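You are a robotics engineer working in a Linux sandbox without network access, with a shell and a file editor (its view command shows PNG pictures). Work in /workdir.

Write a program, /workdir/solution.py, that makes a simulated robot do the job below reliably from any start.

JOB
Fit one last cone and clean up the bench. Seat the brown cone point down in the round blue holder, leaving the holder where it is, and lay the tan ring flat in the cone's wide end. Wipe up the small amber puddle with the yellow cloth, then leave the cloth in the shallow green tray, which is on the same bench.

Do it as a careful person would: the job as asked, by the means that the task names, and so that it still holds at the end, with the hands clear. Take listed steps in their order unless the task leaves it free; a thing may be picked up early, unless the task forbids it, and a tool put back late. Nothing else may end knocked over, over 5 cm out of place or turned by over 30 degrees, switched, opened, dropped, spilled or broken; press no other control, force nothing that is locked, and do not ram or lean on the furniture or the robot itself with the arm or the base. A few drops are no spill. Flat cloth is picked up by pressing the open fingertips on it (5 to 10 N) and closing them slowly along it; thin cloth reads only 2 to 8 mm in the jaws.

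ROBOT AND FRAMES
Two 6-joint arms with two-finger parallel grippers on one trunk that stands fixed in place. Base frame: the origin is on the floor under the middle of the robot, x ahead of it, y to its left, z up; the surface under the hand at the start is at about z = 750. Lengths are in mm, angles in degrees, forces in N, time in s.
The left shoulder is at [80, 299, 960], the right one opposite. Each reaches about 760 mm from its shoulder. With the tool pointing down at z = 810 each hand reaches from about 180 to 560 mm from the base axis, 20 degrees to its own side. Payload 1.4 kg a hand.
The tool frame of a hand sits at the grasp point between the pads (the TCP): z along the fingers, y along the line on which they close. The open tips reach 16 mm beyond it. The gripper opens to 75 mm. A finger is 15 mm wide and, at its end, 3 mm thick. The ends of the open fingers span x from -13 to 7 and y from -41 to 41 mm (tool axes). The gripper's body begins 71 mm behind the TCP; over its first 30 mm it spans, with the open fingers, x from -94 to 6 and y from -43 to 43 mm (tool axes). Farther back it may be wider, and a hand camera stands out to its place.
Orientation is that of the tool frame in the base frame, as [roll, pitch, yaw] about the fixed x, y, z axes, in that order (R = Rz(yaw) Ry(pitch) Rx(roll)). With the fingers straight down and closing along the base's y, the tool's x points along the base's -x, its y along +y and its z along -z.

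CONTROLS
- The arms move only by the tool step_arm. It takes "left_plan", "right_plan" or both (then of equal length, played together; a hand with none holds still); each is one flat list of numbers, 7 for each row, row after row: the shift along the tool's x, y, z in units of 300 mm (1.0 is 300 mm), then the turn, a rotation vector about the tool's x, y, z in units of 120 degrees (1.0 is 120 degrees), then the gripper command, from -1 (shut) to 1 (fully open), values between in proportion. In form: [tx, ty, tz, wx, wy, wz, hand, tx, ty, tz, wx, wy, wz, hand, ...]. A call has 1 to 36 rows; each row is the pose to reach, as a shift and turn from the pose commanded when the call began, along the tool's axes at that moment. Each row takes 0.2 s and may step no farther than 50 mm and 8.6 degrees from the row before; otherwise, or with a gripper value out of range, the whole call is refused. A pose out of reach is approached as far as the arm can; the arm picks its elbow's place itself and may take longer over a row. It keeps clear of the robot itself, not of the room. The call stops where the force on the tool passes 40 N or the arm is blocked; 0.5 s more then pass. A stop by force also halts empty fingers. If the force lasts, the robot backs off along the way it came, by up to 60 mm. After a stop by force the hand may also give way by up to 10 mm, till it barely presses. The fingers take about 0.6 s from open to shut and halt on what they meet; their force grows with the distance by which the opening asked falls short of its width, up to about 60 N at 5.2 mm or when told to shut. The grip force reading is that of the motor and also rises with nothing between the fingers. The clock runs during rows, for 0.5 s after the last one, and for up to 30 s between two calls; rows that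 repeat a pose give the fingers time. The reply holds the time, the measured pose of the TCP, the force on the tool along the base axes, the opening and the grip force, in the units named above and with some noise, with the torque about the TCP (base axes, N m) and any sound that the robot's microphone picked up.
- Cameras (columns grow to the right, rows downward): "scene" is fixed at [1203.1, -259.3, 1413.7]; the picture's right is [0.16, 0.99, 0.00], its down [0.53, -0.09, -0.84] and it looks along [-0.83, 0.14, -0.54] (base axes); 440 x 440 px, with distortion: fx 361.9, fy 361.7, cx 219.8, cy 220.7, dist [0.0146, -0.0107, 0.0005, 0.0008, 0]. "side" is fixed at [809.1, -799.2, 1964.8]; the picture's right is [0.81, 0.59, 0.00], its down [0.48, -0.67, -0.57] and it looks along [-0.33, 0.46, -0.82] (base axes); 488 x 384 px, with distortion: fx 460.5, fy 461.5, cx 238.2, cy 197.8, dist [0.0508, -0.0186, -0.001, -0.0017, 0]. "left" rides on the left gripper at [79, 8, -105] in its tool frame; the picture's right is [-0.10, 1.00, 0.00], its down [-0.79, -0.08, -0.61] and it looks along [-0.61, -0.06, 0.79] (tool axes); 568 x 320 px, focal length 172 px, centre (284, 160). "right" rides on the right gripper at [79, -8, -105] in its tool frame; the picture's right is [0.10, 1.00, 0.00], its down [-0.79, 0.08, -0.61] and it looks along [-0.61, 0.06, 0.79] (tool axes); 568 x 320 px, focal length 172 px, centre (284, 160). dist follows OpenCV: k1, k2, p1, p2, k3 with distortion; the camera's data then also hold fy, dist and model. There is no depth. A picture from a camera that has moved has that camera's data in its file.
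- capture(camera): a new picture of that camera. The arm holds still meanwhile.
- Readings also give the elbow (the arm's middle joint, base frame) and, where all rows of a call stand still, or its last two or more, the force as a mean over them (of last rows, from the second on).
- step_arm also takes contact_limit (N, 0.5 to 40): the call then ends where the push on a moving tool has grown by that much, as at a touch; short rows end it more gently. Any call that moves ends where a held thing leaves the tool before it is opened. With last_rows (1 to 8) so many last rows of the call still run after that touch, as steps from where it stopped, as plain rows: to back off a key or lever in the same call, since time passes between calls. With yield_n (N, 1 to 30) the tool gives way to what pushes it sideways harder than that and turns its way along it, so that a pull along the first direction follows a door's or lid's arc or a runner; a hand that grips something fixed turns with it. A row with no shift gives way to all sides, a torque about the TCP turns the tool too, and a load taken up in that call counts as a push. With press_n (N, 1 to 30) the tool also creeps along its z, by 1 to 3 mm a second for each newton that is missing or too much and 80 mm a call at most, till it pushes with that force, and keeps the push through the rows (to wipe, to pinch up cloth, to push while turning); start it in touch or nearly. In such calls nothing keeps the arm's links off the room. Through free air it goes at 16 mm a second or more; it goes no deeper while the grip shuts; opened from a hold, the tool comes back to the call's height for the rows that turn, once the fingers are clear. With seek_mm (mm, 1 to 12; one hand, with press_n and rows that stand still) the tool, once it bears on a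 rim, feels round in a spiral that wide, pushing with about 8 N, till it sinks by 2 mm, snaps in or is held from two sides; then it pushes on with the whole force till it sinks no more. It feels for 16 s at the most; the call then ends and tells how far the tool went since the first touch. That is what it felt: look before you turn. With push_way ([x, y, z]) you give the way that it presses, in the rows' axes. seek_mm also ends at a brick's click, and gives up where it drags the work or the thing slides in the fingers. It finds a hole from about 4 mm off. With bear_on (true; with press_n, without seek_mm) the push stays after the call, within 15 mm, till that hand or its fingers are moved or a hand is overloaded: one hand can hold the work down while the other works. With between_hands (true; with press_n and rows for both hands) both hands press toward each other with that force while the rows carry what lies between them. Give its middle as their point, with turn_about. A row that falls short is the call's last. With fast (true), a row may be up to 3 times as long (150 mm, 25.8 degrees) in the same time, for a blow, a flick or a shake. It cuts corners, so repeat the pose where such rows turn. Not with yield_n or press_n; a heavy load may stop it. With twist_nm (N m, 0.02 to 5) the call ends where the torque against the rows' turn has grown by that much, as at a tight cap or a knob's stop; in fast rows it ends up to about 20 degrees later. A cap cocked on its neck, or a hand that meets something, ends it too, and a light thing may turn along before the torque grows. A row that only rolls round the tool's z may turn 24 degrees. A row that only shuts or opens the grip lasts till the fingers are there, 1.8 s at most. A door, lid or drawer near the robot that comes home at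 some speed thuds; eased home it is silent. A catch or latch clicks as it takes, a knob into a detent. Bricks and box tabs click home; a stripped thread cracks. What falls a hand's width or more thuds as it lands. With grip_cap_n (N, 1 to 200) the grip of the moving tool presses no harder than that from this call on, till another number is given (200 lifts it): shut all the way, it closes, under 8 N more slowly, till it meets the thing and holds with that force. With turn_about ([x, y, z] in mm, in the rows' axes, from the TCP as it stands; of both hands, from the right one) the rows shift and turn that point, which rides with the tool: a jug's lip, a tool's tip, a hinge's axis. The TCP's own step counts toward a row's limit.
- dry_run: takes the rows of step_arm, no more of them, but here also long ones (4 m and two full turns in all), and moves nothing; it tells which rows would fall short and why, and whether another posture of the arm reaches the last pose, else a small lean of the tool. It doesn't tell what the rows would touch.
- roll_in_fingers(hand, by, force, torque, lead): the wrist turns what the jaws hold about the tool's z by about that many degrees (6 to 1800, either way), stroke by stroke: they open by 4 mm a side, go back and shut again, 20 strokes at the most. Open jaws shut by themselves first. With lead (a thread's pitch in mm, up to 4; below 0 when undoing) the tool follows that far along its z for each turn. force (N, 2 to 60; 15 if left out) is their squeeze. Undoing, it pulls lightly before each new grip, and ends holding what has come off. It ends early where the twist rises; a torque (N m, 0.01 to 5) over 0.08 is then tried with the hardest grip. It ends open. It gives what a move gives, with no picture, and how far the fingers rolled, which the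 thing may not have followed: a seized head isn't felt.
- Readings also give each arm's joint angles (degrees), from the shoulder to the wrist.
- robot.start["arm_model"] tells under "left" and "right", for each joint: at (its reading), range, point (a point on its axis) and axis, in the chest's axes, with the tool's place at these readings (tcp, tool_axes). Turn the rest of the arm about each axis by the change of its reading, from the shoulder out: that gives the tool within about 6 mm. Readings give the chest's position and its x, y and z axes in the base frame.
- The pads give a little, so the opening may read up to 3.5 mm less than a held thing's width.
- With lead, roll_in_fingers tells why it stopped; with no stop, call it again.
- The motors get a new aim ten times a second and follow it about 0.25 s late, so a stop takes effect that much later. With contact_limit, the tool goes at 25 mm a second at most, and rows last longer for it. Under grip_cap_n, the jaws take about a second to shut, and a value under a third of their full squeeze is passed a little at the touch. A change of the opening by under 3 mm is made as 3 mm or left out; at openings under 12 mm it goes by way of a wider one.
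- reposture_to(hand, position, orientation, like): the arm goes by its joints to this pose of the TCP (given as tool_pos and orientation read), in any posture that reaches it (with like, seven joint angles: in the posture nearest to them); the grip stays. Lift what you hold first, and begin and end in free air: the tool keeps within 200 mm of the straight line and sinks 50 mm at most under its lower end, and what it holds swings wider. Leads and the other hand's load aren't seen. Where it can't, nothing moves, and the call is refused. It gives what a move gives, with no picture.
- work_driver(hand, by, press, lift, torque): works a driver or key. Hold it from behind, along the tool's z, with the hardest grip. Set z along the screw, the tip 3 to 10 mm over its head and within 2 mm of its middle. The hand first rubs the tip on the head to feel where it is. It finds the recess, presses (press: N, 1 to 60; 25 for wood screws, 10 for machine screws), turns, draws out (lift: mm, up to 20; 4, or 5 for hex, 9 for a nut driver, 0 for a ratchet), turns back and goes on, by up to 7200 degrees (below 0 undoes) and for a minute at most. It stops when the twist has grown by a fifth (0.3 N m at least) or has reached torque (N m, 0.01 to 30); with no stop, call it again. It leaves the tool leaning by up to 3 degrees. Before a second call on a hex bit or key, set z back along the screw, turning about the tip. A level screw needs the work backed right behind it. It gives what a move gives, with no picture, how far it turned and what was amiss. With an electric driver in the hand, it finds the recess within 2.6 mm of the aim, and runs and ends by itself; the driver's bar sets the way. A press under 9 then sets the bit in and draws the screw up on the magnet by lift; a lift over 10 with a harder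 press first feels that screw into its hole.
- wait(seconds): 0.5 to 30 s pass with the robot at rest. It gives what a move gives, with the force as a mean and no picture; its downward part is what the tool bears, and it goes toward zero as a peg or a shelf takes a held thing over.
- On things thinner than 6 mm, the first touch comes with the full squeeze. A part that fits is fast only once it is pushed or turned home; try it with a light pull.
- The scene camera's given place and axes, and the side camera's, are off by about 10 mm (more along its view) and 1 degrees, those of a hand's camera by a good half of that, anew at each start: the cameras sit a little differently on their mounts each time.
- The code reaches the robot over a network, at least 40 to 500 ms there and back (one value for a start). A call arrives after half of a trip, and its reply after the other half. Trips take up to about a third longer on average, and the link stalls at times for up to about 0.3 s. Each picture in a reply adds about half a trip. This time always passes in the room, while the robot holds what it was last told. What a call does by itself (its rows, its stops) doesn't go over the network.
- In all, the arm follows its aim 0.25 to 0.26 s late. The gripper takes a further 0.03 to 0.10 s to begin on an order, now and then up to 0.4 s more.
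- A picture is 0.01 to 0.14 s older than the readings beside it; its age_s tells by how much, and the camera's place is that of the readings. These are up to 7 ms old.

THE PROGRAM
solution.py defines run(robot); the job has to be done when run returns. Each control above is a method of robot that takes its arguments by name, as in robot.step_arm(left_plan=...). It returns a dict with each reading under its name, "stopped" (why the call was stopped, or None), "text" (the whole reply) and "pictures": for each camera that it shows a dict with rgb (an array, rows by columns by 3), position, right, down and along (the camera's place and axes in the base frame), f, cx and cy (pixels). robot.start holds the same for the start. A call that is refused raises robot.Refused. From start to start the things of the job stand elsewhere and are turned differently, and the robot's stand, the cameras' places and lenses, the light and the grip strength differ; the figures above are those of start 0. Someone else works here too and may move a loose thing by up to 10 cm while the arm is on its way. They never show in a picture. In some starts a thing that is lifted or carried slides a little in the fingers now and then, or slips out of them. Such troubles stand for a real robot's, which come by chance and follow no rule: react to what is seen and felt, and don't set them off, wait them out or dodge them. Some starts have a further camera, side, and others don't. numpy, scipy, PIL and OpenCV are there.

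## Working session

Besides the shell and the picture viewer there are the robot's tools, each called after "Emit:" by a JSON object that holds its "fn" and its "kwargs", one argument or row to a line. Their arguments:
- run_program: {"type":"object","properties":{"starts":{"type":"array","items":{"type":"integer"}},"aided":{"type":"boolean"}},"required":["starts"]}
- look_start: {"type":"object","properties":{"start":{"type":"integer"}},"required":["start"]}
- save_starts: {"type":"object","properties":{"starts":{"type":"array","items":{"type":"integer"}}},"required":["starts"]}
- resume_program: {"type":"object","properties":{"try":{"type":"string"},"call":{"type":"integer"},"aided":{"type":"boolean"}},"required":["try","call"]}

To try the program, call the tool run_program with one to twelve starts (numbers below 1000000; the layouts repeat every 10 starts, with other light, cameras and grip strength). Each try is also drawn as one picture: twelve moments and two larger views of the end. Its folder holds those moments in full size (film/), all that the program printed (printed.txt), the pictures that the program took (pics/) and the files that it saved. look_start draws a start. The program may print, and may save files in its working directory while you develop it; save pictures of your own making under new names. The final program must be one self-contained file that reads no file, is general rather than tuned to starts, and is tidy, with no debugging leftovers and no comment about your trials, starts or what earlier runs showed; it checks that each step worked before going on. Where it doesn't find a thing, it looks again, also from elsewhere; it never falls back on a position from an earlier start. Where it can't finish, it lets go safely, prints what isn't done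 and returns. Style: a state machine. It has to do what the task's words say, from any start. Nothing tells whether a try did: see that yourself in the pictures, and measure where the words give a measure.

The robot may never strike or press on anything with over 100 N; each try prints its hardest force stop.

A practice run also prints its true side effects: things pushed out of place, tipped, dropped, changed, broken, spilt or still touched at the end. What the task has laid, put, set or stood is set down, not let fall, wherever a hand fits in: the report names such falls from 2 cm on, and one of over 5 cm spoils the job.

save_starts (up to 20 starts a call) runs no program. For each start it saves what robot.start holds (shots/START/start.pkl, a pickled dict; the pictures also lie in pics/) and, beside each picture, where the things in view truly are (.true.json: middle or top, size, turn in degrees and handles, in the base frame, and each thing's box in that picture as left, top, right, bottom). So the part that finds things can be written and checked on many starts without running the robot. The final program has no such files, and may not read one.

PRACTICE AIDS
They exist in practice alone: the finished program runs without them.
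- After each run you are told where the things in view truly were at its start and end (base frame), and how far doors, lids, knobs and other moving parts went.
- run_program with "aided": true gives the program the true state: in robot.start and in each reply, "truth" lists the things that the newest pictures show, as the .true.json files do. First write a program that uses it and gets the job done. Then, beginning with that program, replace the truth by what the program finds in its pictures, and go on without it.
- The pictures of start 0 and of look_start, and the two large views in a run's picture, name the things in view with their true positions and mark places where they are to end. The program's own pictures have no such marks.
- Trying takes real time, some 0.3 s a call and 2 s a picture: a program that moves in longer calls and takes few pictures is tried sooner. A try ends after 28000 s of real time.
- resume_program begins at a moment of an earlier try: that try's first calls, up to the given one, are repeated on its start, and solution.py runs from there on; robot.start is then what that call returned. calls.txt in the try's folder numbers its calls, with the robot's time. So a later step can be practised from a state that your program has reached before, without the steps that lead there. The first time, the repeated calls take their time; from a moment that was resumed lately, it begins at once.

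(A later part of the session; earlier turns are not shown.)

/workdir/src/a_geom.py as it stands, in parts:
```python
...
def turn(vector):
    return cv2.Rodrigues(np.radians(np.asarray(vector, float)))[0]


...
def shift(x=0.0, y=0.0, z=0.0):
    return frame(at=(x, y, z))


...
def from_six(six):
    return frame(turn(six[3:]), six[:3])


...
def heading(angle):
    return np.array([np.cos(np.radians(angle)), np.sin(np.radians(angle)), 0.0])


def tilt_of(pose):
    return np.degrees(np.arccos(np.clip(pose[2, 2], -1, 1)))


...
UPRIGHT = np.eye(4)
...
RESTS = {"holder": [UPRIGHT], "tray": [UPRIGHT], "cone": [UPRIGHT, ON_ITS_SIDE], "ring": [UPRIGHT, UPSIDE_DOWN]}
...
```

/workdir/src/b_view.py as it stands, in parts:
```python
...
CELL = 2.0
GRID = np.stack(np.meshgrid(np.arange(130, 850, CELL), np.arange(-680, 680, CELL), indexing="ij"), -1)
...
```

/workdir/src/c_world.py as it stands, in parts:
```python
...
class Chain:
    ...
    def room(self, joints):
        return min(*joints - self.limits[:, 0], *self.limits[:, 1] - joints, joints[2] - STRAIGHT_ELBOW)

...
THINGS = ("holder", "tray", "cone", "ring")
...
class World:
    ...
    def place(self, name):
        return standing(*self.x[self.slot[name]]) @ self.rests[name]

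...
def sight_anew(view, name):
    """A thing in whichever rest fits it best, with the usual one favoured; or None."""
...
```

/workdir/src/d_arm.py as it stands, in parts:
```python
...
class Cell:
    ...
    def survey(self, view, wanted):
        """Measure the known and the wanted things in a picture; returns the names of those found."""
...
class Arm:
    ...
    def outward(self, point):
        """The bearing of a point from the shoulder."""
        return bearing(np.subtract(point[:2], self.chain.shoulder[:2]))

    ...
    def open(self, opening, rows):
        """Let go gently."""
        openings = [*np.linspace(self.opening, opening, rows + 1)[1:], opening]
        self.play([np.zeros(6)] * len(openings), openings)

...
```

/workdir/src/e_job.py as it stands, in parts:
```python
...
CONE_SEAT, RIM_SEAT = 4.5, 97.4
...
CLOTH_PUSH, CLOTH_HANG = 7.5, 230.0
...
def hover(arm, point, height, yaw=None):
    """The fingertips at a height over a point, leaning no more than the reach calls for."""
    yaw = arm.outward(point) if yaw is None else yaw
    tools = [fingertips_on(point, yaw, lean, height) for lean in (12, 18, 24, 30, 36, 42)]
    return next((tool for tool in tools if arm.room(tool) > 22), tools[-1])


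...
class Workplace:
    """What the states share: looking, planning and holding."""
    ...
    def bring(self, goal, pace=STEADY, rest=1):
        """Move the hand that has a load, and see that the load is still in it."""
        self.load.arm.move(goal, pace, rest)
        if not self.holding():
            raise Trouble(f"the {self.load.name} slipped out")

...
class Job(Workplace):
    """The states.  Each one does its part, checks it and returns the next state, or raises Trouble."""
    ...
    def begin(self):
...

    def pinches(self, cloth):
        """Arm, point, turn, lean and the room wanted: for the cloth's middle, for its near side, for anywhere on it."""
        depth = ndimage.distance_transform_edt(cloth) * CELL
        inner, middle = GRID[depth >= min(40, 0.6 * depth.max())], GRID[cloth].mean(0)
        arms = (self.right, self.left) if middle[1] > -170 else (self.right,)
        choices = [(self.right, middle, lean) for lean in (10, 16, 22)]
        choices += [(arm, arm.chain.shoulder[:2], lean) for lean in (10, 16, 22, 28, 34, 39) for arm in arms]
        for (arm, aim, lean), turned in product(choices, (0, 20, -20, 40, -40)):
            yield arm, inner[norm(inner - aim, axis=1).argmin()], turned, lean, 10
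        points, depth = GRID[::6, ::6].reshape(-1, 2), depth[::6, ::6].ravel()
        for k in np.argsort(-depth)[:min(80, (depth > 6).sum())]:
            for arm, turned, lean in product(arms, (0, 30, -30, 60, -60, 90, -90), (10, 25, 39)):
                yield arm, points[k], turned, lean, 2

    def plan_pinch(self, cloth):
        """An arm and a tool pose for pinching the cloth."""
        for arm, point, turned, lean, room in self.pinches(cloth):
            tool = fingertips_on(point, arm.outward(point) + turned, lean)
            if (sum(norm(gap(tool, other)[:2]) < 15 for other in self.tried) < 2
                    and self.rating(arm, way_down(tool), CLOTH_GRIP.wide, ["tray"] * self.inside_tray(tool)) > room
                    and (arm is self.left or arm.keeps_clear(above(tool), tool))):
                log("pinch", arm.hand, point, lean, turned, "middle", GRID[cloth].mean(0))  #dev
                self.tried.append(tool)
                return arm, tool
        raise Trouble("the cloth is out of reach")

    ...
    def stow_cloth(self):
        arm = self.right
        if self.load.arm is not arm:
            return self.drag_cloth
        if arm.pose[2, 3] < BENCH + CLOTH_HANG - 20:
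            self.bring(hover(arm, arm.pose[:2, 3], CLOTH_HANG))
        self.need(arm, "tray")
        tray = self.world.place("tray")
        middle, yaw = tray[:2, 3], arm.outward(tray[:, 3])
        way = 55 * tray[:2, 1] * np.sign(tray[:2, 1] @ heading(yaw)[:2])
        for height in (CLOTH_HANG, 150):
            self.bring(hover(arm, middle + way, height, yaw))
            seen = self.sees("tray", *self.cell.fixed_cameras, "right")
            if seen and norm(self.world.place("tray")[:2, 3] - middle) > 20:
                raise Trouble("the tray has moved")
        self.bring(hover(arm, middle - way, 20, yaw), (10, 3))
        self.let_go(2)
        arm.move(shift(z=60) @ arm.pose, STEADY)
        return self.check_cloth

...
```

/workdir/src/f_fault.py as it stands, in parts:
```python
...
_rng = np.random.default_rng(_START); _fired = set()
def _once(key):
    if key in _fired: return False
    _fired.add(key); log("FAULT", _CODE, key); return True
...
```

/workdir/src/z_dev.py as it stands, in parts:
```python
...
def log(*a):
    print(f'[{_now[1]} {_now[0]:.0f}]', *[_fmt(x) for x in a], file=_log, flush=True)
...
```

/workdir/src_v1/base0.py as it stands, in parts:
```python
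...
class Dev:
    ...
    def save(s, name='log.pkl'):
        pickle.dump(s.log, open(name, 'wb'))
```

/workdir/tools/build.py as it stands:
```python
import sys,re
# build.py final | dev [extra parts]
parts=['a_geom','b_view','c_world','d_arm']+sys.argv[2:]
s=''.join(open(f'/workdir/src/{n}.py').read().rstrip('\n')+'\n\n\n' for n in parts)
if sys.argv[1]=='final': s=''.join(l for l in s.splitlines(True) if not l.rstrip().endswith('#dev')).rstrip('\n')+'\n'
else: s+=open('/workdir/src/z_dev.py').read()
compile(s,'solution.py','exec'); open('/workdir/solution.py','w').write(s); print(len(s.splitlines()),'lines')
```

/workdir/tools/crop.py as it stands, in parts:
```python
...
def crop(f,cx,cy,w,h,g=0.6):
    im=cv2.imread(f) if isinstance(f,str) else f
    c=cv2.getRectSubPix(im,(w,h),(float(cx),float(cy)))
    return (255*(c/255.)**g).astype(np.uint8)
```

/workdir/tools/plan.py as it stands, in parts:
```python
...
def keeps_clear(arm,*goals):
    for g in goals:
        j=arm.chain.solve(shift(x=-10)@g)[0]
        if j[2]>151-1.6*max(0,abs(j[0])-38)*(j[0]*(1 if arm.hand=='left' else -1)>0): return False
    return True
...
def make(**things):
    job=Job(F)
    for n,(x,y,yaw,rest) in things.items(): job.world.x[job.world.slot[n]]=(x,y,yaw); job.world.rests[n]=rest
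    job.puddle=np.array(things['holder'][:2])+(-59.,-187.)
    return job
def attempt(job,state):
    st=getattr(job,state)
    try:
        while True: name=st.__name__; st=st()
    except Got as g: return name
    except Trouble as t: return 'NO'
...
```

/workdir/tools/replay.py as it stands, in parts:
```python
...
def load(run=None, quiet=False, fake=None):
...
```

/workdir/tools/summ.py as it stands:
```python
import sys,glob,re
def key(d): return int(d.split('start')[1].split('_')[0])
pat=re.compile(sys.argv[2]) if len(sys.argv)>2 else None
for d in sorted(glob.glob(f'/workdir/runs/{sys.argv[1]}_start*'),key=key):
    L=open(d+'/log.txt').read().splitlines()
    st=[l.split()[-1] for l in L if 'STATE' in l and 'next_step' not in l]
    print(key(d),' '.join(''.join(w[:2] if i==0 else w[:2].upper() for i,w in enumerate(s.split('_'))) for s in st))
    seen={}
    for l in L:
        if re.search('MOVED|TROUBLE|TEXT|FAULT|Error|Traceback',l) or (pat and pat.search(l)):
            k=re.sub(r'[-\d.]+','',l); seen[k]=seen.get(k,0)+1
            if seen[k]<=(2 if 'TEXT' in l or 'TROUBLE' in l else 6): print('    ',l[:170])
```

Emit:
{"fn": "run_program", "kwargs": {
  "starts": [130,131,132,133,134,135,136,137,138,139],
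  "aided": false
}}

```text
start 130: the program ran to its end; ended at 187 s after 106 calls; force stops 0; side effects: none; picture: runs/025_start130/film.png
truly, at the start (base frame, mm): brown cone middle [334.0, 251.0, 799.0], turned -32.0 degrees; blue cone holder top [450.0, 290.0, 755.0], turned -90.0 degrees; tan ring middle [324.0, 383.0, 758.0], turned 141.0 degrees; yellow wiping cloth middle [608.0, 50.0, 751.0], its own corners [[503.0, 148.0, 751.0], [507.0, -49.0, 751.0], [706.0, -45.0, 751.0], [701.0, 152.0, 752.0]], 100% lying open; green packing tray middle [404.0, -357.0, 775.0], turned 60.0 degrees; cone holder middle [450.0, 290.0, 776.0], turned -90.0 degrees; glue bottle middle [570.0, 450.0, 804.0], turned -80.0 degrees
truly, at the end (base frame, mm): brown cone middle [452.0, 291.0, 804.0], turned -29.0 degrees; blue cone holder top [452.0, 291.0, 755.0], turned -89.0 degrees; tan ring middle [452.0, 291.0, 845.0], turned 92.0 degrees; yellow wiping cloth middle [389.0, -343.0, 765.0], its own corners [[435.0, -354.0, 757.0], [385.0, -393.0, 756.0], [441.0, -305.0, 759.0], [471.0, -361.0, 756.0]], 29% lying open; green packing tray middle [404.0, -357.0, 775.0], turned 60.0 degrees; cone holder middle [452.0, 291.0, 776.0], turned -89.0 degrees; glue bottle middle [570.0, 450.0, 804.0], turned -80.0 degrees
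truly, parts that move: bench scale tare button slides from 0 (shut) to 2 (open) mm: -0 at the start, -0 to -0 on the way, -0 at the end
The job is done.

start 131: the program ran to its end; ended at 196 s after 110 calls; force stops 0; side effects: none; picture: runs/025_start131/film.png
truly, at the start (base frame, mm): brown cone middle [351.0, 191.0, 799.0], turned 154.0 degrees; blue cone holder top [500.0, 240.0, 755.0], turned -90.0 degrees; tan ring middle [448.0, 342.0, 758.0], turned -174.0 degrees; yellow wiping cloth middle [658.0, 0.0, 751.0], its own corners [[553.0, 98.0, 751.0], [557.0, -99.0, 751.0], [756.0, -95.0, 751.0], [751.0, 102.0, 752.0]], 100% lying open; green packing tray middle [413.0, -237.0, 775.0], turned 0.0 degrees; cone holder middle [500.0, 240.0, 776.0], turned -90.0 degrees; glue bottle middle [620.0, 400.0, 804.0], turned -80.0 degrees
truly, at the end (base frame, mm): brown cone middle [500.0, 240.0, 804.0], turned 150.0 degrees; blue cone holder top [500.0, 240.0, 755.0], turned -90.0 degrees; tan ring middle [500.0, 240.0, 845.0], turned 150.0 degrees; yellow wiping cloth middle [416.0, -266.0, 765.0], its own corners [[403.0, -196.0, 759.0], [354.0, -308.0, 755.0], [459.0, -272.0, 758.0], [496.0, -212.0, 756.0]], 38% lying open; green packing tray middle [413.0, -237.0, 775.0], turned 0.0 degrees; cone holder middle [500.0, 240.0, 776.0], turned -90.0 degrees; glue bottle middle [620.0, 400.0, 804.0], turned -80.0 degrees
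truly, parts that move: bench scale tare button slides from 0 (shut) to 2 (open) mm: -0 at the start, -0 to -0 on the way, -0 at the end
The job is done.

start 132: the program ran to its end; ended at 183 s after 109 calls; force stops 0; side effects: none; picture: runs/025_start132/film.png
truly, at the start (base frame, mm): brown cone middle [354.0, 215.0, 799.0], turned 0.0 degrees; blue cone holder top [450.0, 290.0, 755.0], turned -90.0 degrees; tan ring middle [354.0, 403.0, 758.0], turned 1.0 degrees; yellow wiping cloth middle [608.0, 50.0, 751.0], its own corners [[503.0, 148.0, 751.0], [507.0, -49.0, 751.0], [706.0, -45.0, 751.0], [701.0, 152.0, 752.0]], 100% lying open; green packing tray middle [406.0, -289.0, 775.0], turned 99.0 degrees; cone holder middle [450.0, 290.0, 776.0], turned -90.0 degrees; glue bottle middle [570.0, 450.0, 804.0], turned -80.0 degrees
truly, at the end (base frame, mm): brown cone middle [450.0, 290.0, 804.0], turned 30.0 degrees; blue cone holder top [450.0, 290.0, 755.0], turned -90.0 degrees; tan ring middle [450.0, 290.0, 845.0], turned -30.0 degrees; yellow wiping cloth middle [377.0, -275.0, 764.0], its own corners [[397.0, -263.0, 756.0], [343.0, -318.0, 760.0], [436.0, -318.0, 756.0], [471.0, -253.0, 757.0]], 33% lying open; green packing tray middle [406.0, -289.0, 775.0], turned 99.0 degrees; cone holder middle [450.0, 290.0, 776.0], turned -90.0 degrees; glue bottle middle [570.0, 450.0, 804.0], turned -80.0 degrees
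truly, parts that move: bench scale tare button slides from 0 (shut) to 2 (open) mm: -0 at the start, -0 to -0 on the way, -0 at the end
The job is done.

start 133: the program ran to its end; ended at 177 s after 101 calls; force stops 0; side effects: none; picture: runs/025_start133/film.png
truly, at the start (base frame, mm): brown cone middle [260.0, 190.0, 799.0], turned -90.0 degrees; blue cone holder top [400.0, 290.0, 755.0], turned -90.0 degrees; tan ring middle [300.0, 379.0, 758.0], turned 39.0 degrees; yellow wiping cloth middle [558.0, 50.0, 751.0], its own corners [[453.0, 148.0, 751.0], [457.0, -49.0, 751.0], [656.0, -45.0, 751.0], [651.0, 152.0, 752.0]], 100% lying open; green packing tray middle [372.0, -301.0, 775.0], turned 29.0 degrees; cone holder middle [400.0, 290.0, 776.0], turned -90.0 degrees; glue bottle middle [520.0, 450.0, 804.0], turned -80.0 degrees; glue bottle cap middle [660.0, 455.0, 845.0], turned -100.0 degrees; bench scale tare button middle [614.0, -205.0, 769.0], slid to -0.0 (shut 0.0, open 2.0)
truly, at the end (base frame, mm): brown cone middle [400.0, 290.0, 804.0], turned -30.0 degrees; blue cone holder top [400.0, 290.0, 755.0], turned -90.0 degrees; tan ring middle [400.0, 290.0, 845.0], turned -30.0 degrees; yellow wiping cloth middle [364.0, -277.0, 767.0], its own corners [[326.0, -246.0, 756.0], [300.0, -326.0, 756.0], [425.0, -351.0, 762.0], [441.0, -241.0, 755.0]], 30% lying open; green packing tray middle [372.0, -301.0, 775.0], turned 29.0 degrees; cone holder middle [400.0, 290.0, 776.0], turned -90.0 degrees; glue bottle middle [520.0, 450.0, 804.0], turned -80.0 degrees; bench scale tare button middle [614.0, -205.0, 769.0], slid to -0.0 (shut 0.0, open 2.0); glue bottle cap middle [660.0, 455.0, 845.0], turned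 -100.0 degrees
truly, parts that move: bench scale tare button slides from 0 (shut) to 2 (open) mm: -0 at the start, -0 to -0 on the way, -0 at the end
The job is done.

start 134: the program ran to its end; ended at 174 s after 107 calls; force stops 0; side effects: none; picture: runs/025_start134/film.png
truly, at the start (base frame, mm): brown cone middle [329.0, 122.0, 799.0], turned 6.0 degrees; blue cone holder top [450.0, 190.0, 755.0], turned -90.0 degrees; tan ring middle [335.0, 227.0, 758.0], turned -113.0 degrees; yellow wiping cloth middle [608.0, -50.0, 751.0], its own corners [[503.0, 48.0, 751.0], [507.0, -149.0, 751.0], [706.0, -145.0, 751.0], [701.0, 52.0, 752.0]], 100% lying open; green packing tray middle [385.0, -405.0, 775.0], turned 84.0 degrees; cone holder middle [450.0, 190.0, 776.0], turned -90.0 degrees; glue bottle middle [570.0, 350.0, 804.0], turned -80.0 degrees
truly, at the end (base frame, mm): brown cone middle [451.0, 191.0, 804.0], turned 30.0 degrees; blue cone holder top [451.0, 191.0, 755.0], turned -90.0 degrees; tan ring middle [451.0, 191.0, 845.0], turned 150.0 degrees; yellow wiping cloth middle [353.0, -389.0, 766.0], its own corners [[419.0, -417.0, 756.0], [397.0, -334.0, 755.0], [305.0, -433.0, 755.0], [413.0, -443.0, 757.0]], 28% lying open; green packing tray middle [385.0, -405.0, 775.0], turned 84.0 degrees; cone holder middle [451.0, 191.0, 776.0], turned -90.0 degrees; glue bottle middle [570.0, 350.0, 804.0], turned -80.0 degrees
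truly, parts that move: bench scale tare button slides from 0 (shut) to 2 (open) mm: -0 at the start, -0 to -0 on the way, -0 at the end
take_ring: the ring is no longer where it was
The job is done.

start 135: the program ran to its end; ended at 207 s after 107 calls; force stops 0; side effects: none; picture: runs/025_start135/film.png
truly, at the start (base frame, mm): brown cone middle [379.0, 177.0, 799.0], turned -106.0 degrees; blue cone holder top [500.0, 190.0, 755.0], turned -90.0 degrees; tan ring middle [430.0, 336.0, 758.0], turned -58.0 degrees; yellow wiping cloth middle [658.0, -50.0, 751.0], its own corners [[553.0, 48.0, 751.0], [557.0, -149.0, 751.0], [756.0, -145.0, 751.0], [751.0, 52.0, 752.0]], 100% lying open; green packing tray middle [468.0, -343.0, 775.0], turned 11.0 degrees; cone holder middle [500.0, 190.0, 776.0], turned -90.0 degrees; glue bottle middle [620.0, 350.0, 804.0], turned -80.0 degrees
truly, at the end (base frame, mm): brown cone middle [499.0, 189.0, 804.0], turned -89.0 degrees; blue cone holder top [499.0, 189.0, 755.0], turned -89.0 degrees; tan ring middle [499.0, 188.0, 846.0], turned -89.0 degrees; yellow wiping cloth middle [465.0, -325.0, 766.0], its own corners [[498.0, -384.0, 755.0], [418.0, -358.0, 755.0], [428.0, -363.0, 762.0], [575.0, -295.0, 756.0]], 27% lying open; green packing tray middle [468.0, -343.0, 775.0], turned 11.0 degrees; cone holder middle [499.0, 189.0, 776.0], turned -89.0 degrees; glue bottle middle [620.0, 350.0, 804.0], turned -80.0 degrees
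truly, parts that move: bench scale tare button slides from 0 (shut) to 2 (open) mm: -0 at the start, -0 to -0 on the way, -0 at the end
The job is done.

start 136: the program ran to its end; ended at 187 s after 111 calls; force stops 0; side effects: none; picture: runs/025_start136/film.png
truly, at the start (base frame, mm): brown cone middle [334.0, 109.0, 799.0], turned -73.0 degrees; blue cone holder top [450.0, 190.0, 755.0], turned -90.0 degrees; tan ring middle [392.0, 303.0, 758.0], turned 39.0 degrees; yellow wiping cloth middle [608.0, -50.0, 751.0], its own corners [[503.0, 48.0, 751.0], [507.0, -149.0, 751.0], [706.0, -145.0, 751.0], [701.0, 52.0, 752.0]], 100% lying open; green packing tray middle [383.0, -397.0, 775.0], turned 6.0 degrees; cone holder middle [450.0, 190.0, 776.0], turned -90.0 degrees; glue bottle middle [570.0, 350.0, 804.0], turned -80.0 degrees
truly, at the end (base frame, mm): brown cone middle [450.0, 190.0, 804.0], turned -90.0 degrees; blue cone holder top [450.0, 190.0, 755.0], turned -90.0 degrees; tan ring middle [450.0, 190.0, 845.0], turned -30.0 degrees; yellow wiping cloth middle [386.0, -371.0, 764.0], its own corners [[434.0, -448.0, 761.0], [351.0, -338.0, 755.0], [304.0, -418.0, 755.0], [445.0, -421.0, 762.0]], 33% lying open; green packing tray middle [383.0, -397.0, 775.0], turned 6.0 degrees; cone holder middle [450.0, 190.0, 776.0], turned -90.0 degrees; glue bottle middle [570.0, 350.0, 804.0], turned -80.0 degrees
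truly, parts that move: bench scale tare button slides from 0 (shut) to 2 (open) mm: -0 at the start, -0 to -0 on the way, -0 at the end
take_ring: the ring is no longer where it was
The job is done.

start 137: the program ran to its end; ended at 192 s after 102 calls; force stops 0; side effects: none; picture: runs/025_start137/film.png
truly, at the start (base frame, mm): brown cone middle [331.0, 116.0, 799.0], turned -161.0 degrees; blue cone holder top [450.0, 190.0, 755.0], turned -90.0 degrees; tan ring middle [355.0, 244.0, 758.0], turned 157.0 degrees; yellow wiping cloth middle [608.0, -50.0, 751.0], its own corners [[503.0, 48.0, 751.0], [507.0, -149.0, 751.0], [706.0, -145.0, 751.0], [701.0, 52.0, 752.0]], 100% lying open; green packing tray middle [389.0, -353.0, 775.0], turned 36.0 degrees; cone holder middle [450.0, 190.0, 776.0], turned -90.0 degrees; glue bottle middle [570.0, 350.0, 804.0], turned -80.0 degrees
truly, at the end (base frame, mm): brown cone middle [450.0, 190.0, 804.0], turned -150.0 degrees; blue cone holder top [450.0, 190.0, 755.0], turned -90.0 degrees; tan ring middle [450.0, 190.0, 845.0], turned 150.0 degrees; yellow wiping cloth middle [369.0, -321.0, 766.0], its own corners [[439.0, -338.0, 755.0], [427.0, -300.0, 756.0], [311.0, -280.0, 756.0], [426.0, -387.0, 755.0]], 34% lying open; green packing tray middle [389.0, -353.0, 775.0], turned 36.0 degrees; cone holder middle [450.0, 190.0, 776.0], turned -90.0 degrees; glue bottle middle [570.0, 350.0, 804.0], turned -80.0 degrees
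truly, parts that move: bench scale tare button slides from 0 (shut) to 2 (open) mm: -0 at the start, -0 to -0 on the way, -0 at the end
The job is done.

start 138: the program ran to its end; ended at 198 s after 102 calls; force stops 0; side effects: none; picture: runs/025_start138/film.png
truly, at the start (base frame, mm): brown cone middle [360.0, 190.0, 799.0], turned -90.0 degrees; blue cone holder top [500.0, 290.0, 755.0], turned -90.0 degrees; tan ring middle [413.0, 417.0, 758.0], turned 49.0 degrees; yellow wiping cloth middle [658.0, 50.0, 751.0], its own corners [[553.0, 148.0, 751.0], [557.0, -49.0, 751.0], [756.0, -45.0, 751.0], [751.0, 152.0, 752.0]], 100% lying open; green packing tray middle [433.0, -268.0, 775.0], turned 120.0 degrees; cone holder middle [500.0, 290.0, 776.0], turned -90.0 degrees; glue bottle middle [620.0, 450.0, 804.0], turned -80.0 degrees
truly, at the end (base frame, mm): brown cone middle [500.0, 290.0, 804.0], turned -90.0 degrees; blue cone holder top [500.0, 290.0, 755.0], turned -90.0 degrees; tan ring middle [500.0, 290.0, 845.0], turned 30.0 degrees; yellow wiping cloth middle [411.0, -271.0, 765.0], its own corners [[392.0, -278.0, 755.0], [398.0, -283.0, 755.0], [457.0, -273.0, 757.0], [502.0, -227.0, 756.0]], 36% lying open; green packing tray middle [433.0, -268.0, 775.0], turned 120.0 degrees; cone holder middle [500.0, 290.0, 776.0], turned -90.0 degrees; glue bottle middle [620.0, 450.0, 804.0], turned -80.0 degrees
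truly, parts that move: bench scale tare button slides from 0 (shut) to 2 (open) mm: -0 at the start, -0 to -0 on the way, -0 at the end
take_ring: the ring is no longer where it was
The job is done.

start 139: the program ran to its end; ended at 209 s after 108 calls; force stops 0; side effects: none; picture: runs/025_start139/film.png
truly, at the start (base frame, mm): brown cone middle [340.0, 226.0, 799.0], turned -119.0 degrees; blue cone holder top [450.0, 290.0, 755.0], turned -90.0 degrees; tan ring middle [328.0, 368.0, 758.0], turned 137.0 degrees; yellow wiping cloth middle [608.0, 50.0, 751.0], its own corners [[503.0, 148.0, 751.0], [507.0, -49.0, 751.0], [706.0, -45.0, 751.0], [701.0, 152.0, 752.0]], 100% lying open; green packing tray middle [445.0, -311.0, 775.0], turned -151.0 degrees; cone holder middle [450.0, 290.0, 776.0], turned -90.0 degrees; glue bottle middle [570.0, 450.0, 804.0], turned -80.0 degrees; glue bottle cap middle [710.0, 455.0, 845.0], turned -100.0 degrees
truly, at the end (base frame, mm): brown cone middle [450.0, 290.0, 804.0], turned -89.0 degrees; blue cone holder top [450.0, 290.0, 755.0], turned -90.0 degrees; tan ring middle [450.0, 290.0, 845.0], turned 91.0 degrees; yellow wiping cloth middle [439.0, -297.0, 765.0], its own corners [[458.0, -339.0, 756.0], [360.0, -322.0, 755.0], [457.0, -372.0, 755.0], [517.0, -257.0, 755.0]], 30% lying open; green packing tray middle [445.0, -311.0, 775.0], turned -151.0 degrees; cone holder middle [450.0, 290.0, 776.0], turned -90.0 degrees; glue bottle middle [570.0, 450.0, 804.0], turned -80.0 degrees
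truly, parts that move: bench scale tare button slides from 0 (shut) to 2 (open) mm: -0 at the start, -0 to -0 on the way, -0 at the end
take_ring: the ring is no longer where it was
The job is done.
```

```bash
cd /workdir; for r in 134 136 138 139; do grep -B4 -A8 "TROUBLE" runs/025_start$r/log.txt | grep -v "TRUE\|STATE" | cut -c1-170; echo; done; python3 - <<'E'
from PIL import Image
import glob,re
c=Image.new('RGB',(1136,640))
for k,r in enumerate((134,136,138,139)):
    L=open(f'/workdir/runs/025_start{r}/log.txt').read()
    n=L[:L.index('TROUBLE')].count('survey left')
    fs=sorted(glob.glob(f'/workdir/runs/025_start{r}/pics/*left.png'))
    c.paste(Image.open(fs[n-1]),(568*(k%2),320*(k//2)))
c.save('/workdir/view/a.png')
E
```

```text
[22 34] choose ring ((8.98 85.53 15) (8.66 25.24 25) (7.53 36.12 25))
[24 38] move left [321.8 203.2 900.0] off [0.9 -0.8 0.5 -0.4 -0.2 -0.2] F [2.3 -0.6 0.1] w 74.8 el 114.9
[25 38] survey left holder:0.96/0.65[455.9 190.4 30.1] cone:0.97/0.83[455.3 190.5 30.1] ring*:0.83/0.86NO
[25 38] TROUBLE the ring is no longer where it was 
[26 38] anew left ring 1 0.91 0.88
[26 38] anew left ring -1 0.83 0.74
[26 38] survey left holder:0.96/0.65[456.1 190.6 30.0] cone:0.97/0.82[455.4 190.5 30.0] ring:0.91/0.85[339.7 227.4 -113.0]

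[25 39] choose ring ((13.05 38.09 15) (9.05 37.82 5) (8.16 22.97 35))
[27 42] move left [353.6 276.5 900.0] off [-1.4 -1.7 0.3 0.2 0.2 -0.1] F [3.6 -0.8 1.1] w 74.8 el 118.3
[28 42] survey left holder:0.95/0.65[447.1 190.8 89.4] cone:0.97/0.78[447.0 191.8 90.3] ring*:0.87/0.83NO
[28 42] TROUBLE the ring is no longer where it was 
[29 42] anew left ring 1 0.9 0.88
[29 42] anew left ring -1 0.87 0.77
[29 42] survey left holder:0.94/0.65[447.1 191.2 89.3] cone:0.97/0.79[446.9 192.0 90.2] ring:0.90/0.84[388.1 305.7 39.0]

[20 36] choose ring ((17.76 27.94 15) (17.38 32.73 15) (12.78 27.76 5))
[22 40] move left [380.6 392.7 900.0] off [0.4 -0.0 -3.8 -0.4 0.5 0.4] F [4.0 1.2 1.1] w 74.8 el 109.2
[23 40] survey left holder:0.96/0.66[499.9 292.3 151.0] cone:0.97/0.80[499.6 292.5 -149.0] ring*:0.87/0.88NO
[23 40] TROUBLE the ring is no longer where it was 
[24 40] anew left ring 1 0.89 0.88
[24 40] anew left ring -1 0.84 0.73
[24 40] survey left holder:0.95/0.67[499.8 292.4 151.0] cone:0.97/0.81[499.5 292.5 -149.1] ring:0.89/0.84[411.5 420.3 49.1]

[23 42] choose ring ((17.8 27.52 15) (17.33 33.36 15) (12.78 27.75 25))
[25 46] move left [292.5 383.4 900.0] off [-1.8 -0.9 -0.7 0.1 0.2 0.3] F [2.7 0.8 1.0] w 75.2 el 128.8
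[26 46] survey left holder:0.94/0.67[453.7 286.5 30.7] cone:0.97/0.68[453.0 286.6 30.3] ring*:0.83/0.84NO
[26 46] TROUBLE the ring is no longer where it was 
[27 46] anew left ring 1 0.89 0.87
[27 46] anew left ring -1 0.84 0.73
[27 46] survey left holder:0.94/0.67[454.0 286.8 30.7] cone:0.98/0.68[453.5 286.8 30.3] ring:0.89/0.85[330.9 366.5 136.6]
```

View /workdir/view/a.png

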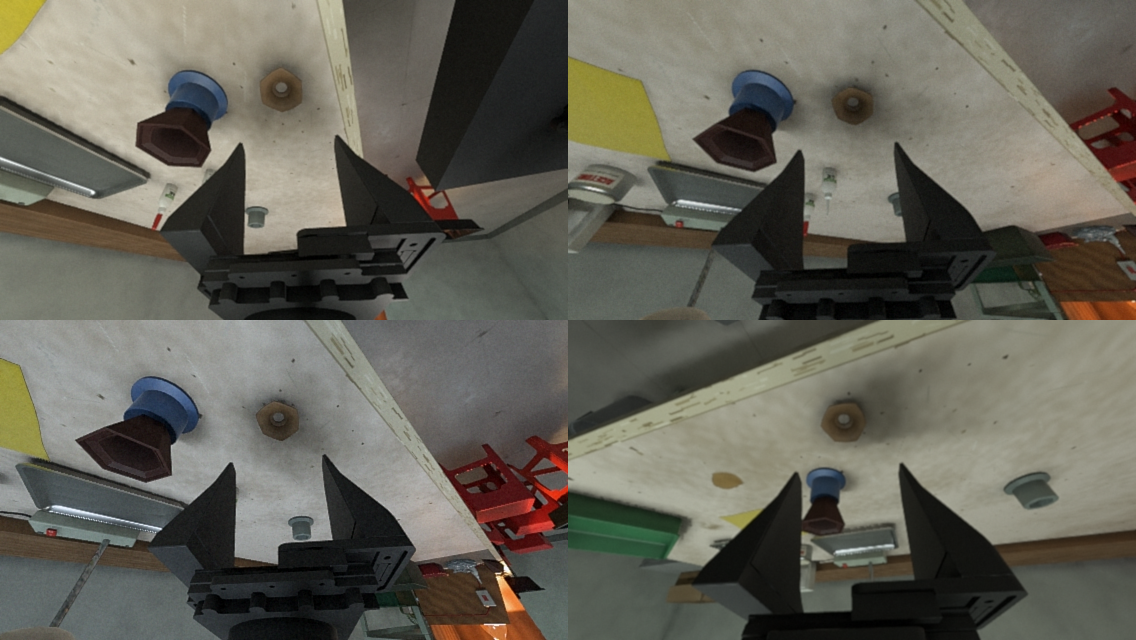

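```bash
cd /workdir; cat > /tmp/e6.py <<'E'
import sys; sys.path.insert(0,'/workdir/tools'); from ed import sub
sub('c_world','''def sight_anew(view, name):
    """A thing in whichever rest fits it best, with the usual one favoured; or None."""
    best, to_beat = None, 0.0
    for rest in RESTS[name]:''','''def sight_anew(view, name, rests):
    """A thing in whichever of some rests fits it best, with the first one favoured; or None."""
    best, to_beat = None, 0.0
    for rest in rests:''')
sub('d_arm','''    def survey(self, view, wanted):''','''    def survey(self, view, wanted, upright_only=False):''')
sub('d_arm','''else sight_anew(view, name) for name in names}''','''else sight_anew(view, name, [UPRIGHT] if upright_only else RESTS[name]) for name in names}''')
sub('e_job','''    def begin(self):
''','''    def begin(self):
        """A first survey; till it has calibrated the cameras, they can't tell a thing's rests apart."""
''')
sub('e_job','self.cell.survey(view, THINGS)','self.cell.survey(view, THINGS, upright_only=True)')
E
python3 /tmp/e6.py; python3 tools/build.py dev e_job; python3 tools/summ.py 025 'laid|seated|amber|in tray|drop |held ring' | cut -c1-150 | grep -v "MOVED\|TROUBLE" | sed -E 's/^ +\[[0-9 ]+\] /  /' | tr -d '\n' | sed -E 's/(13[0-9] be)/\n\1/g'
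```

```text
1751 lines

130 be taCO seCO seSO seCO chCO taRI laRI chRI taCL drCL taCL wi chWI stCL chCL co chRI wi  seated 0.99 0.89 [0.1 0.1 -0.8 0.0 0.1 1.1]  held ring 0.93 0.77 [3.0 -0.2 1.4 -0.6 -0.8 -0.6]  drop 9.22  laid 0.99 0.94 93 [-0.6 -2.4 -1.6 -0.6 0.1 -0.2]  amber left (0 0 0)  in tray 10620 -52.01  laid 0.98 0.92 92 [-0.7 -2.4 -1.5 -0.5 -0.0 -0.3]
131 be taCO seCO seSO seCO chCO taRI laRI chRI taCL drCL taCL wi chWI stCL chCL co chRI wi  seated 0.99 0.89 [0.7 0.2 -0.5 0.3 -0.4 -0.2]  held ring 0.79 0.8 [0.4 1.8 0.2 0.5 -1.5 0.4]  drop 9.22  laid 0.98 0.94 96 [-1.5 -0.1 -0.0 -0.2 -0.5 -0.0]  amber left (None 0 0)  in tray 13640 -47.85  laid 0.98 0.94 96 [-1.5 -0.2 -0.1 -0.2 -0.3 -0.0]
132 be taCO seCO seSO seCO chCO taRI laRI chRI taCL drCL taCL wi chWI stCL chCL co chRI wi  seated 0.99 0.88 [-1.1 -0.7 -0.4 -0.5 0.6 0.7]  held ring 0.89 0.78 [-1.1 0.7 1.9 0.7 -2.7 -0.1]  drop 9.22  laid 0.99 0.95 85 [-0.2 0.2 1.6 1.4 0.6 0.8]  amber left (0 0 0)  in tray 11524 -53.95  laid 0.99 0.94 88 [0.1 0.2 1.6 1.2 0.6 0.4]
133 be taCO seCO chCO taRI laRI chRI taCL drCL taCL wi chWI stCL chCL co chRI wi  seated 0.99 0.88 [-0.3 0.4 -0.6 0.0 -0.1 59.9]  held ring 0.93 0.79 [-1.3 0.6 3.0 0.6 -4.9 -0.9]  drop 9.22  laid 0.99 0.95 86 [-0.2 -0.0 2.4 0.6 1.0 0.5]  amber left (0 None 0)  in tray 11436 -49.87  laid 0.98 0.94 84 [-0.3 0.1 2.1 0.6 0.6 0.6]
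134 be taCO seCO chCO taRI re fiRI taRI laRI chRI taCL drCL taCL wi chWI stCL chCL co chRI wi  seated 0.98 0.88 [-0.8 0.5 -1.2 0.2 0.6 -0.1]     TEXT left hand would fall short: row 2 (row 2: the arm would meet the robot's body; short by 58.0 mm and 0.0 degrees; another posture   held ring 0.95 0.78 [1.2 0.0 -1.4 0.6 -0.7 0.0]  drop 9.22  laid 0.98 0.93 91 [-1.1 -0.1 0.9 -0.2 -0.1 0.1]  amber left (0 0 0)  in tray 10296 -57.88  laid 0.98 0.94 93 [-0.9 0.0 1.2 -0.3 -0.2 -0.2]
135 be taCO seCO seSO seCO chCO taRI laRI chRI taCL drCL taCL wi chWI stCL chCL co chRI wi  seated 0.98 0.87 [-1.5 0.5 -0.9 0.3 1.3 0.0]  held ring 0.86 0.82 [-0.1 1.1 0.1 -0.6 -2.0 0.3]  drop 9.22  laid 0.99 0.94 74 [0.2 -0.4 1.9 1.4 2.2 0.8]  amber left (0 None 0)  in tray 9436 -21.52  laid 0.99 0.95 75 [-0.1 -0.0 1.6 1.6 1.9 0.7]
136 be taCO seCO chCO taRI re fiRI taRI laRI chRI taCL drCL taCL wi chWI stCL chCL co chRI wi  seated 0.98 0.86 [0.3 1.2 -0.2 0.5 0.2 0.8]  held ring 0.9 0.74 [-0.0 1.2 3.5 0.5 -4.9 -0.3]  drop 9.22  laid 0.98 0.93 85 [-0.4 -0.1 2.4 0.4 0.8 0.2]  amber left (0 0 0)  in tray 12412 -35.56  laid 0.99 0.92 86 [-0.6 -0.2 2.5 0.3 0.7 0.1]
137 be taCO seCO chCO taRI laRI chRI taCL drCL taCL wi chWI stCL chCL co chRI wi  seated 0.98 0.88 [0.0 1.4 -0.8 1.2 0.2 0.6]  held ring 0.84 0.78 [-0.3 0.1 0.8 -0.2 -2.9 -0.2]  drop 8.5  laid 0.98 0.95 91 [-0.9 0.2 0.8 -0.7 -0.2 -0.2]  amber left (0 0 0)  in tray 12840 -35.11  laid 0.98 0.94 95 [-0.7 -0.1 1.2 -0.8 -0.3 -0.1]
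138 be taCO seCO chCO taRI re fiRI taRI laRI chRI taCL drCL taCL wi chWI stCL chCL co chRI wi  seated 0.99 0.87 [0.3 0.5 -0.3 0.1 -0.4 59.9]  held ring 0.9 0.76 [-2.0 0.4 2.1 0.5 -3.5 -0.2]  drop 9.22  laid 0.99 0.94 91 [0.3 -1.0 0.6 -0.0 0.7 -0.5]  amber left (None 0 0)  in tray 12540 -53.34  laid 0.99 0.93 90 [0.2 -0.8 0.7 0.2 0.9 -0.6]
139 be taCO seCO chCO taRI re fiRI taRI laRI chRI taCL drCL taCL wi chWI stCL chCL co chRI wi  seated 0.99 0.88 [-0.6 0.1 -0.5 -0.1 0.1 -0.5]  held ring 0.92 0.77 [-2.6 -0.0 3.3 -0.5 -4.2 0.1]  drop 6.54  laid 0.99 0.94 88 [0.0 -0.9 1.5 -1.0 0.3 0.2]  amber left (0 0 None)  in tray 11232 -45.7  laid 0.99 0.94 80 [-0.3 -0.7 1.7 -0.9 0.2 0.1]
```

```bash
cd /workdir; ls runs/025_start130/film | tr '\n' ' '; cat > tools/ends.py <<'E'
import sys,glob
from PIL import Image, ImageDraw
ds=sorted(glob.glob(f'/workdir/runs/{sys.argv[1]}_start*'))
c=Image.new('RGB',(4*400,300*((len(ds)+3)//4)))
for k,d in enumerate(ds):
    f=sorted(x for x in glob.glob(d+'/film/*.png'))[-1]
    i=Image.open(f).convert('RGB'); w,h=i.size
    i=i.crop((0,int(h*.25),w,h)).resize((400,300),Image.LANCZOS); ImageDraw.Draw(i).text((4,4),d.split('start')[1],fill=(255,255,0))
    c.paste(i,(400*(k%4),300*(k//4)))
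c.save('/workdir/view/a.png')
E
python3 tools/ends.py 025
```

```text
00_0s.png 01_20s.png 02_31s.png 03_47s.png 04_60s.png 05_77s.png 06_86s.png 07_115s.png 08_127s.png 09_155s.png 10_167s.png 11_187s.png 
```

View /workdir/view/a.png

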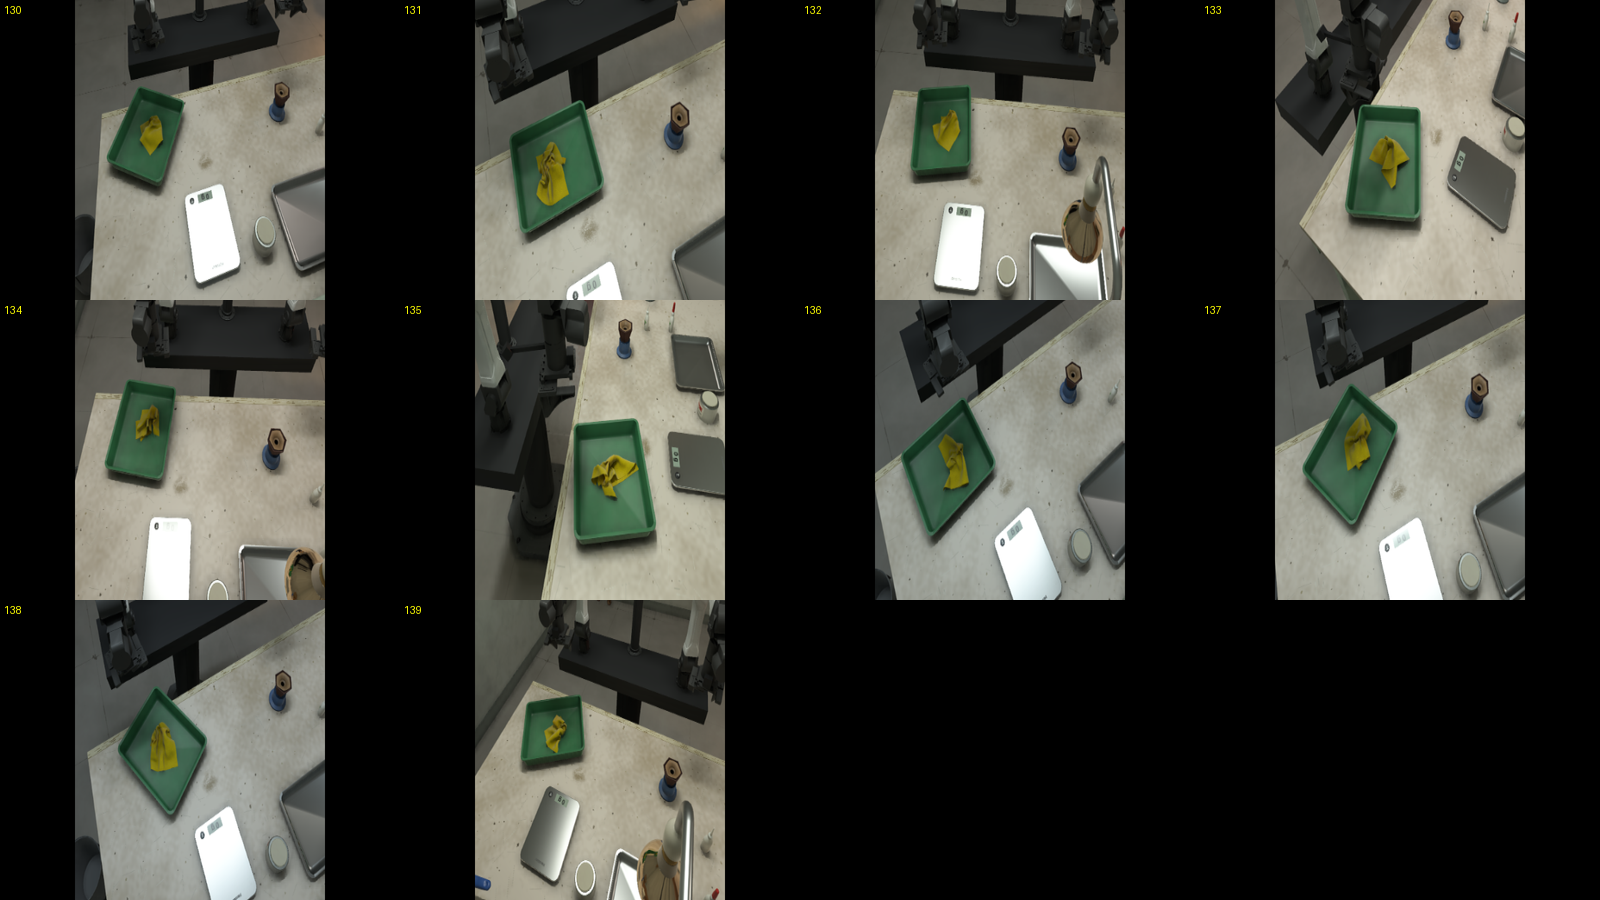

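```bash
cd /workdir; cat > /tmp/t10.py <<'E'
import sys; sys.path.insert(0,'/workdir/tools')
from plan import *
import collections,time
rng=np.random.default_rng(int(sys.argv[2])); C=collections.Counter(); bad=[]; mode=sys.argv[1]; far=float(sys.argv[3])
for k in range(70):
    h=np.array([rng.choice([400,450,500]),rng.choice([190,240,290])],float)
    while True:
        c=h+(-125,-65)+rng.uniform(-35,35,2)*(0.8,1.4); r=h+(-90,95)+rng.uniform(-45,45,2)*(1,1.3)
        d=rng.uniform(0.3,1)*far*heading(rng.uniform(0,360))[:2]
        if mode=='cone': c=c+d
        else: r=r+d
        if norm(c-h)>88 and norm(r-h)>78 and norm(c-r)>80 and min(c[0],r[0])>h[0]-165: break
    hy=rng.choice([30,30,rng.uniform(0,60)])
    if mode=='cone':
        job=make(holder=(*h,hy,UPRIGHT),cone=(*c,rng.uniform(0,60),UPRIGHT),ring=(*r,0,UPRIGHT)); res=attempt(job,'take_cone'); p=c
    else:
        job=make(holder=(*h,hy,UPRIGHT),cone=(*h,hy,shift(z=CONE_SEAT)),ring=(*r,rng.uniform(0,60),UPRIGHT)); res=attempt(job,'take_ring'); p=r
    C[res]+=1
    if res not in('take_cone','take_ring'): bad.append(f"{res[:2]}({p[0]:.0f},{p[1]:.0f} h{h[0]:.0f},{h[1]:.0f})")
print(mode,far,dict(C),' '.join(bad))
E
(python3 /tmp/t10.py cone 1 0; python3 /tmp/t10.py cone 2 100) & (python3 /tmp/t10.py ring 1 0; python3 /tmp/t10.py ring 2 100); wait
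```

```text
ring 0.0 {'take_ring': 67, 'move_ring': 3} mo(405,255 h450,190) mo(390,252 h450,190) mo(329,250 h400,190)
ring 100.0 {'take_ring': 64, 'NO': 1, 'move_ring': 5} NO(321,240 h400,240) mo(406,361 h450,290) mo(351,328 h400,240) mo(513,279 h500,190) mo(321,282 h400,240) mo(239,271 h400,190)
cone 0.0 {'take_cone': 70} 
cone 100.0 {'take_cone': 70} 
```

```bash
cd /workdir; cat > /tmp/t11.py <<'E'
import sys; sys.path.insert(0,'/workdir/tools')
from plan import *
import collections,time
rng=np.random.default_rng(int(sys.argv[1])); C=collections.Counter(); bad=[]
for k in range(60):
    h=np.array([rng.choice([400,450,500]),rng.choice([190,240,290])],float)
    m=h+(158,-240)+rng.uniform(0.3,1)*100*heading(rng.uniform(0,360))[:2]
    t=h+(-60,-560)+rng.uniform(-1,1,2)*(60,90)+rng.uniform(0,100)*heading(rng.uniform(0,360))[:2]*(k%2)
    job=make(holder=(*h,30,UPRIGHT),cone=(*h,30,shift(z=CONE_SEAT)),tray=(*t,rng.uniform(0,180),UPRIGHT)); job.step='puddle'
    cloth=(abs((GRID-m)@turn((0,0,rng.uniform(-20,20)))[:2,:2])<100).all(-1)
    t0=time.time()
    try: arm,tool=job.plan_pinch(cloth); res=f"{arm.hand}{180-tilt_of(tool):.0f}"
    except Trouble: res='NO'; bad.append(f"({m[0]:.0f},{m[1]:.0f})")
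    C[res]+=1
    tray=job.world.place('tray'); arm=job.right; middle,yaw=tray[:2,3],arm.outward(tray[:,3]); way=55*tray[:2,1]*np.sign(tray[:2,1]@heading(yaw)[:2])
    tools=[hover(arm,middle+way,CLOTH_HANG,yaw),hover(arm,middle+way,150,yaw),hover(arm,middle-way,20,yaw),hover(arm,middle-80*heading(yaw)[:2],220,yaw)]
    rooms=[round(arm.room(x)) for x in tools]
    if min(rooms)<0 or not arm.keeps_clear(*tools): bad.append(f"tray({t[0]:.0f},{t[1]:.0f}){rooms}{[arm.keeps_clear(x) for x in tools]}")
    if time.time()-t0>3: bad.append(f'slow{time.time()-t0:.0f}')
print(dict(C),' '.join(bad))
E
python3 /tmp/t11.py 1 & python3 /tmp/t11.py 2; wait
```

```text
{'right22': 8, 'left16': 14, 'right16': 13, 'left34': 2, 'left22': 7, 'left10': 4, 'left39': 2, 'right10': 4, 'left28': 2, 'right34': 2, 'right28': 2} slow4 slow3 slow3 slow5 slow3 tray(256,-412)[26, 38, -84, 22][True, True, False, True] slow3 slow4 slow4 slow7 tray(244,-373)[25, 38, -74, 18][True, True, False, True] slow6 slow4 slow6 slow3 slow3 slow4 slow3 slow6 slow3 tray(266,-393)[25, 38, 23, 22][True, True, False, True] slow5 slow3 slow5 tray(296,-350)[26, 38, -82, 22][True, True, False, True] slow5 slow5 slow4 slow8 slow4 slow4 slow4 slow3 tray(282,-249)[25, 38, 25, 23][True, True, False, True] slow4 slow3 slow4 slow3 slow3 slow4
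{'left22': 5, 'right10': 5, 'right22': 12, 'right34': 1, 'right16': 13, 'left28': 3, 'left10': 8, 'NO': 1, 'left16': 9, 'right28': 1, 'left34': 2} slow4 tray(291,-309)[25, 38, 26, 23][True, True, False, True] slow4 slow6 slow4 tray(281,-313)[26, 38, -90, 24][True, True, False, True] slow4 (720,15) slow250 tray(297,-340)[26, 38, -81, 22][True, True, False, True] tray(286,-398)[26, 38, 24, 23][True, True, False, True] tray(256,-323)[23, 37, -75, 18][True, True, False, True] slow3
```

```bash
cd /workdir; cat > /tmp/e7.py <<'E'
import sys; sys.path.insert(0,'/workdir/tools'); from ed import sub
s=open('/workdir/src/e_job.py').read()
a=s.index('    def pinches(self'); b=s.index('    def plan_pinch(self')
s=s[:a]+'''    def pinches(self, cloth):
        """Arm, point, turn, lean and the room wanted: for the cloth's middle, for its near side, for anywhere on it."""
        depth, middle = ndimage.distance_transform_edt(cloth) * CELL, GRID[cloth].mean(0)
        arms = (self.right, self.left) if middle[1] > -170 else (self.right,)
        choices = [(self.right, middle, lean) for lean in (10, 16, 22)]
        choices += [(arm, arm.chain.shoulder[:2], lean) for lean in (10, 16, 22, 28, 34, 39) for arm in arms]
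        for margin, room in ((40, 10), (18, 2)):
            inner = GRID[depth >= min(margin, 0.6 * depth.max())]
            for (arm, aim, lean), turned in product(choices, (0, 20, -20, 40, -40)):
                yield arm, inner[norm(inner - aim, axis=1).argmin()], turned, lean, room
        points, depth = GRID[::6, ::6].reshape(-1, 2), depth[::6, ::6].ravel()
        for point in points[np.argsort(-depth)[:min(80, (depth > 6).sum())]]:
            for arm, turned, lean in product(arms, (0, 30, -30, 60, -60, 90, -90), (10, 25, 39)):
                if norm(point - arm.chain.shoulder[:2]) < 520:
                    yield arm, point, turned, lean, 2

'''+s[b:]
open('/workdir/src/e_job.py','w').write(s)
sub('e_job','''        self.bring(hover(arm, middle - way, 20, yaw), (10, 3))''','''        end = hover(arm, middle - way, 20, yaw)
        self.bring(end if arm.room(end) > 0 and arm.keeps_clear(end) else hover(arm, middle, 20, yaw), (10, 3))''')
E
python3 /tmp/e7.py; sed -i 's/for k in range(60)/for k in range(30)/; s/m=h+(158,-240)+.*/h[0]=500; m=h+(158,-240)+rng.uniform(0.7,1)*100*heading(rng.uniform(-70,70))[:2]/; s/>3: bad/>12: bad/; /if min(rooms)/d' /tmp/t11.py;  python3 /tmp/t11.py 1 & python3 /tmp/t11.py 2; wait
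```

```text
{'right34': 8, 'right39': 9, 'left34': 8, 'left39': 5} slow15 slow16 slow13 slow15 slow15 slow16 slow14 slow15 slow15 slow15
{'right39': 10, 'left34': 8, 'left39': 3, 'right34': 8, 'right28': 1} slow14 slow16 slow13 slow14 slow15 slow16 slow14 slow14 slow15 slow15 slow15
```

```bash
cd /workdir; cat >> src/f_fault.py <<'E'
_map = Job.map_cloth
def map_cloth(self):
    cloth = _map(self)
    if _CODE == 9 and _once('cloth'):
        d = _rng.uniform(30, 100) * heading(_rng.uniform(0, 360))[:2]; log("displaced cloth", d); cloth = np.roll(cloth, np.int32(d / CELL), (0, 1))
    return cloth
Job.map_cloth = map_cloth
_line_up2 = Workplace.line_up
def line_up(self, base, height):
    if _CODE == 19 and _once('slide ' + self.load.name):
        six = np.array([_rng.uniform(-7, 7), 0, _rng.uniform(-7, 0), 0, _rng.uniform(-15, 15), 0]); log("slide", six)
        self.held = shift(z=8) @ from_six(six) @ shift(z=-8) @ self.held
    return _line_up2(self, base, height)
Workplace.line_up = line_up
if _CODE == 19:
    _init = Job.__init__
    def __init__(self, robot): _init(self, robot); self.done |= {"puddle", "cloth"}
    Job.__init__ = __init__
E
python3 tools/build.py dev e_job f_fault
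```

```text
1837 lines
```

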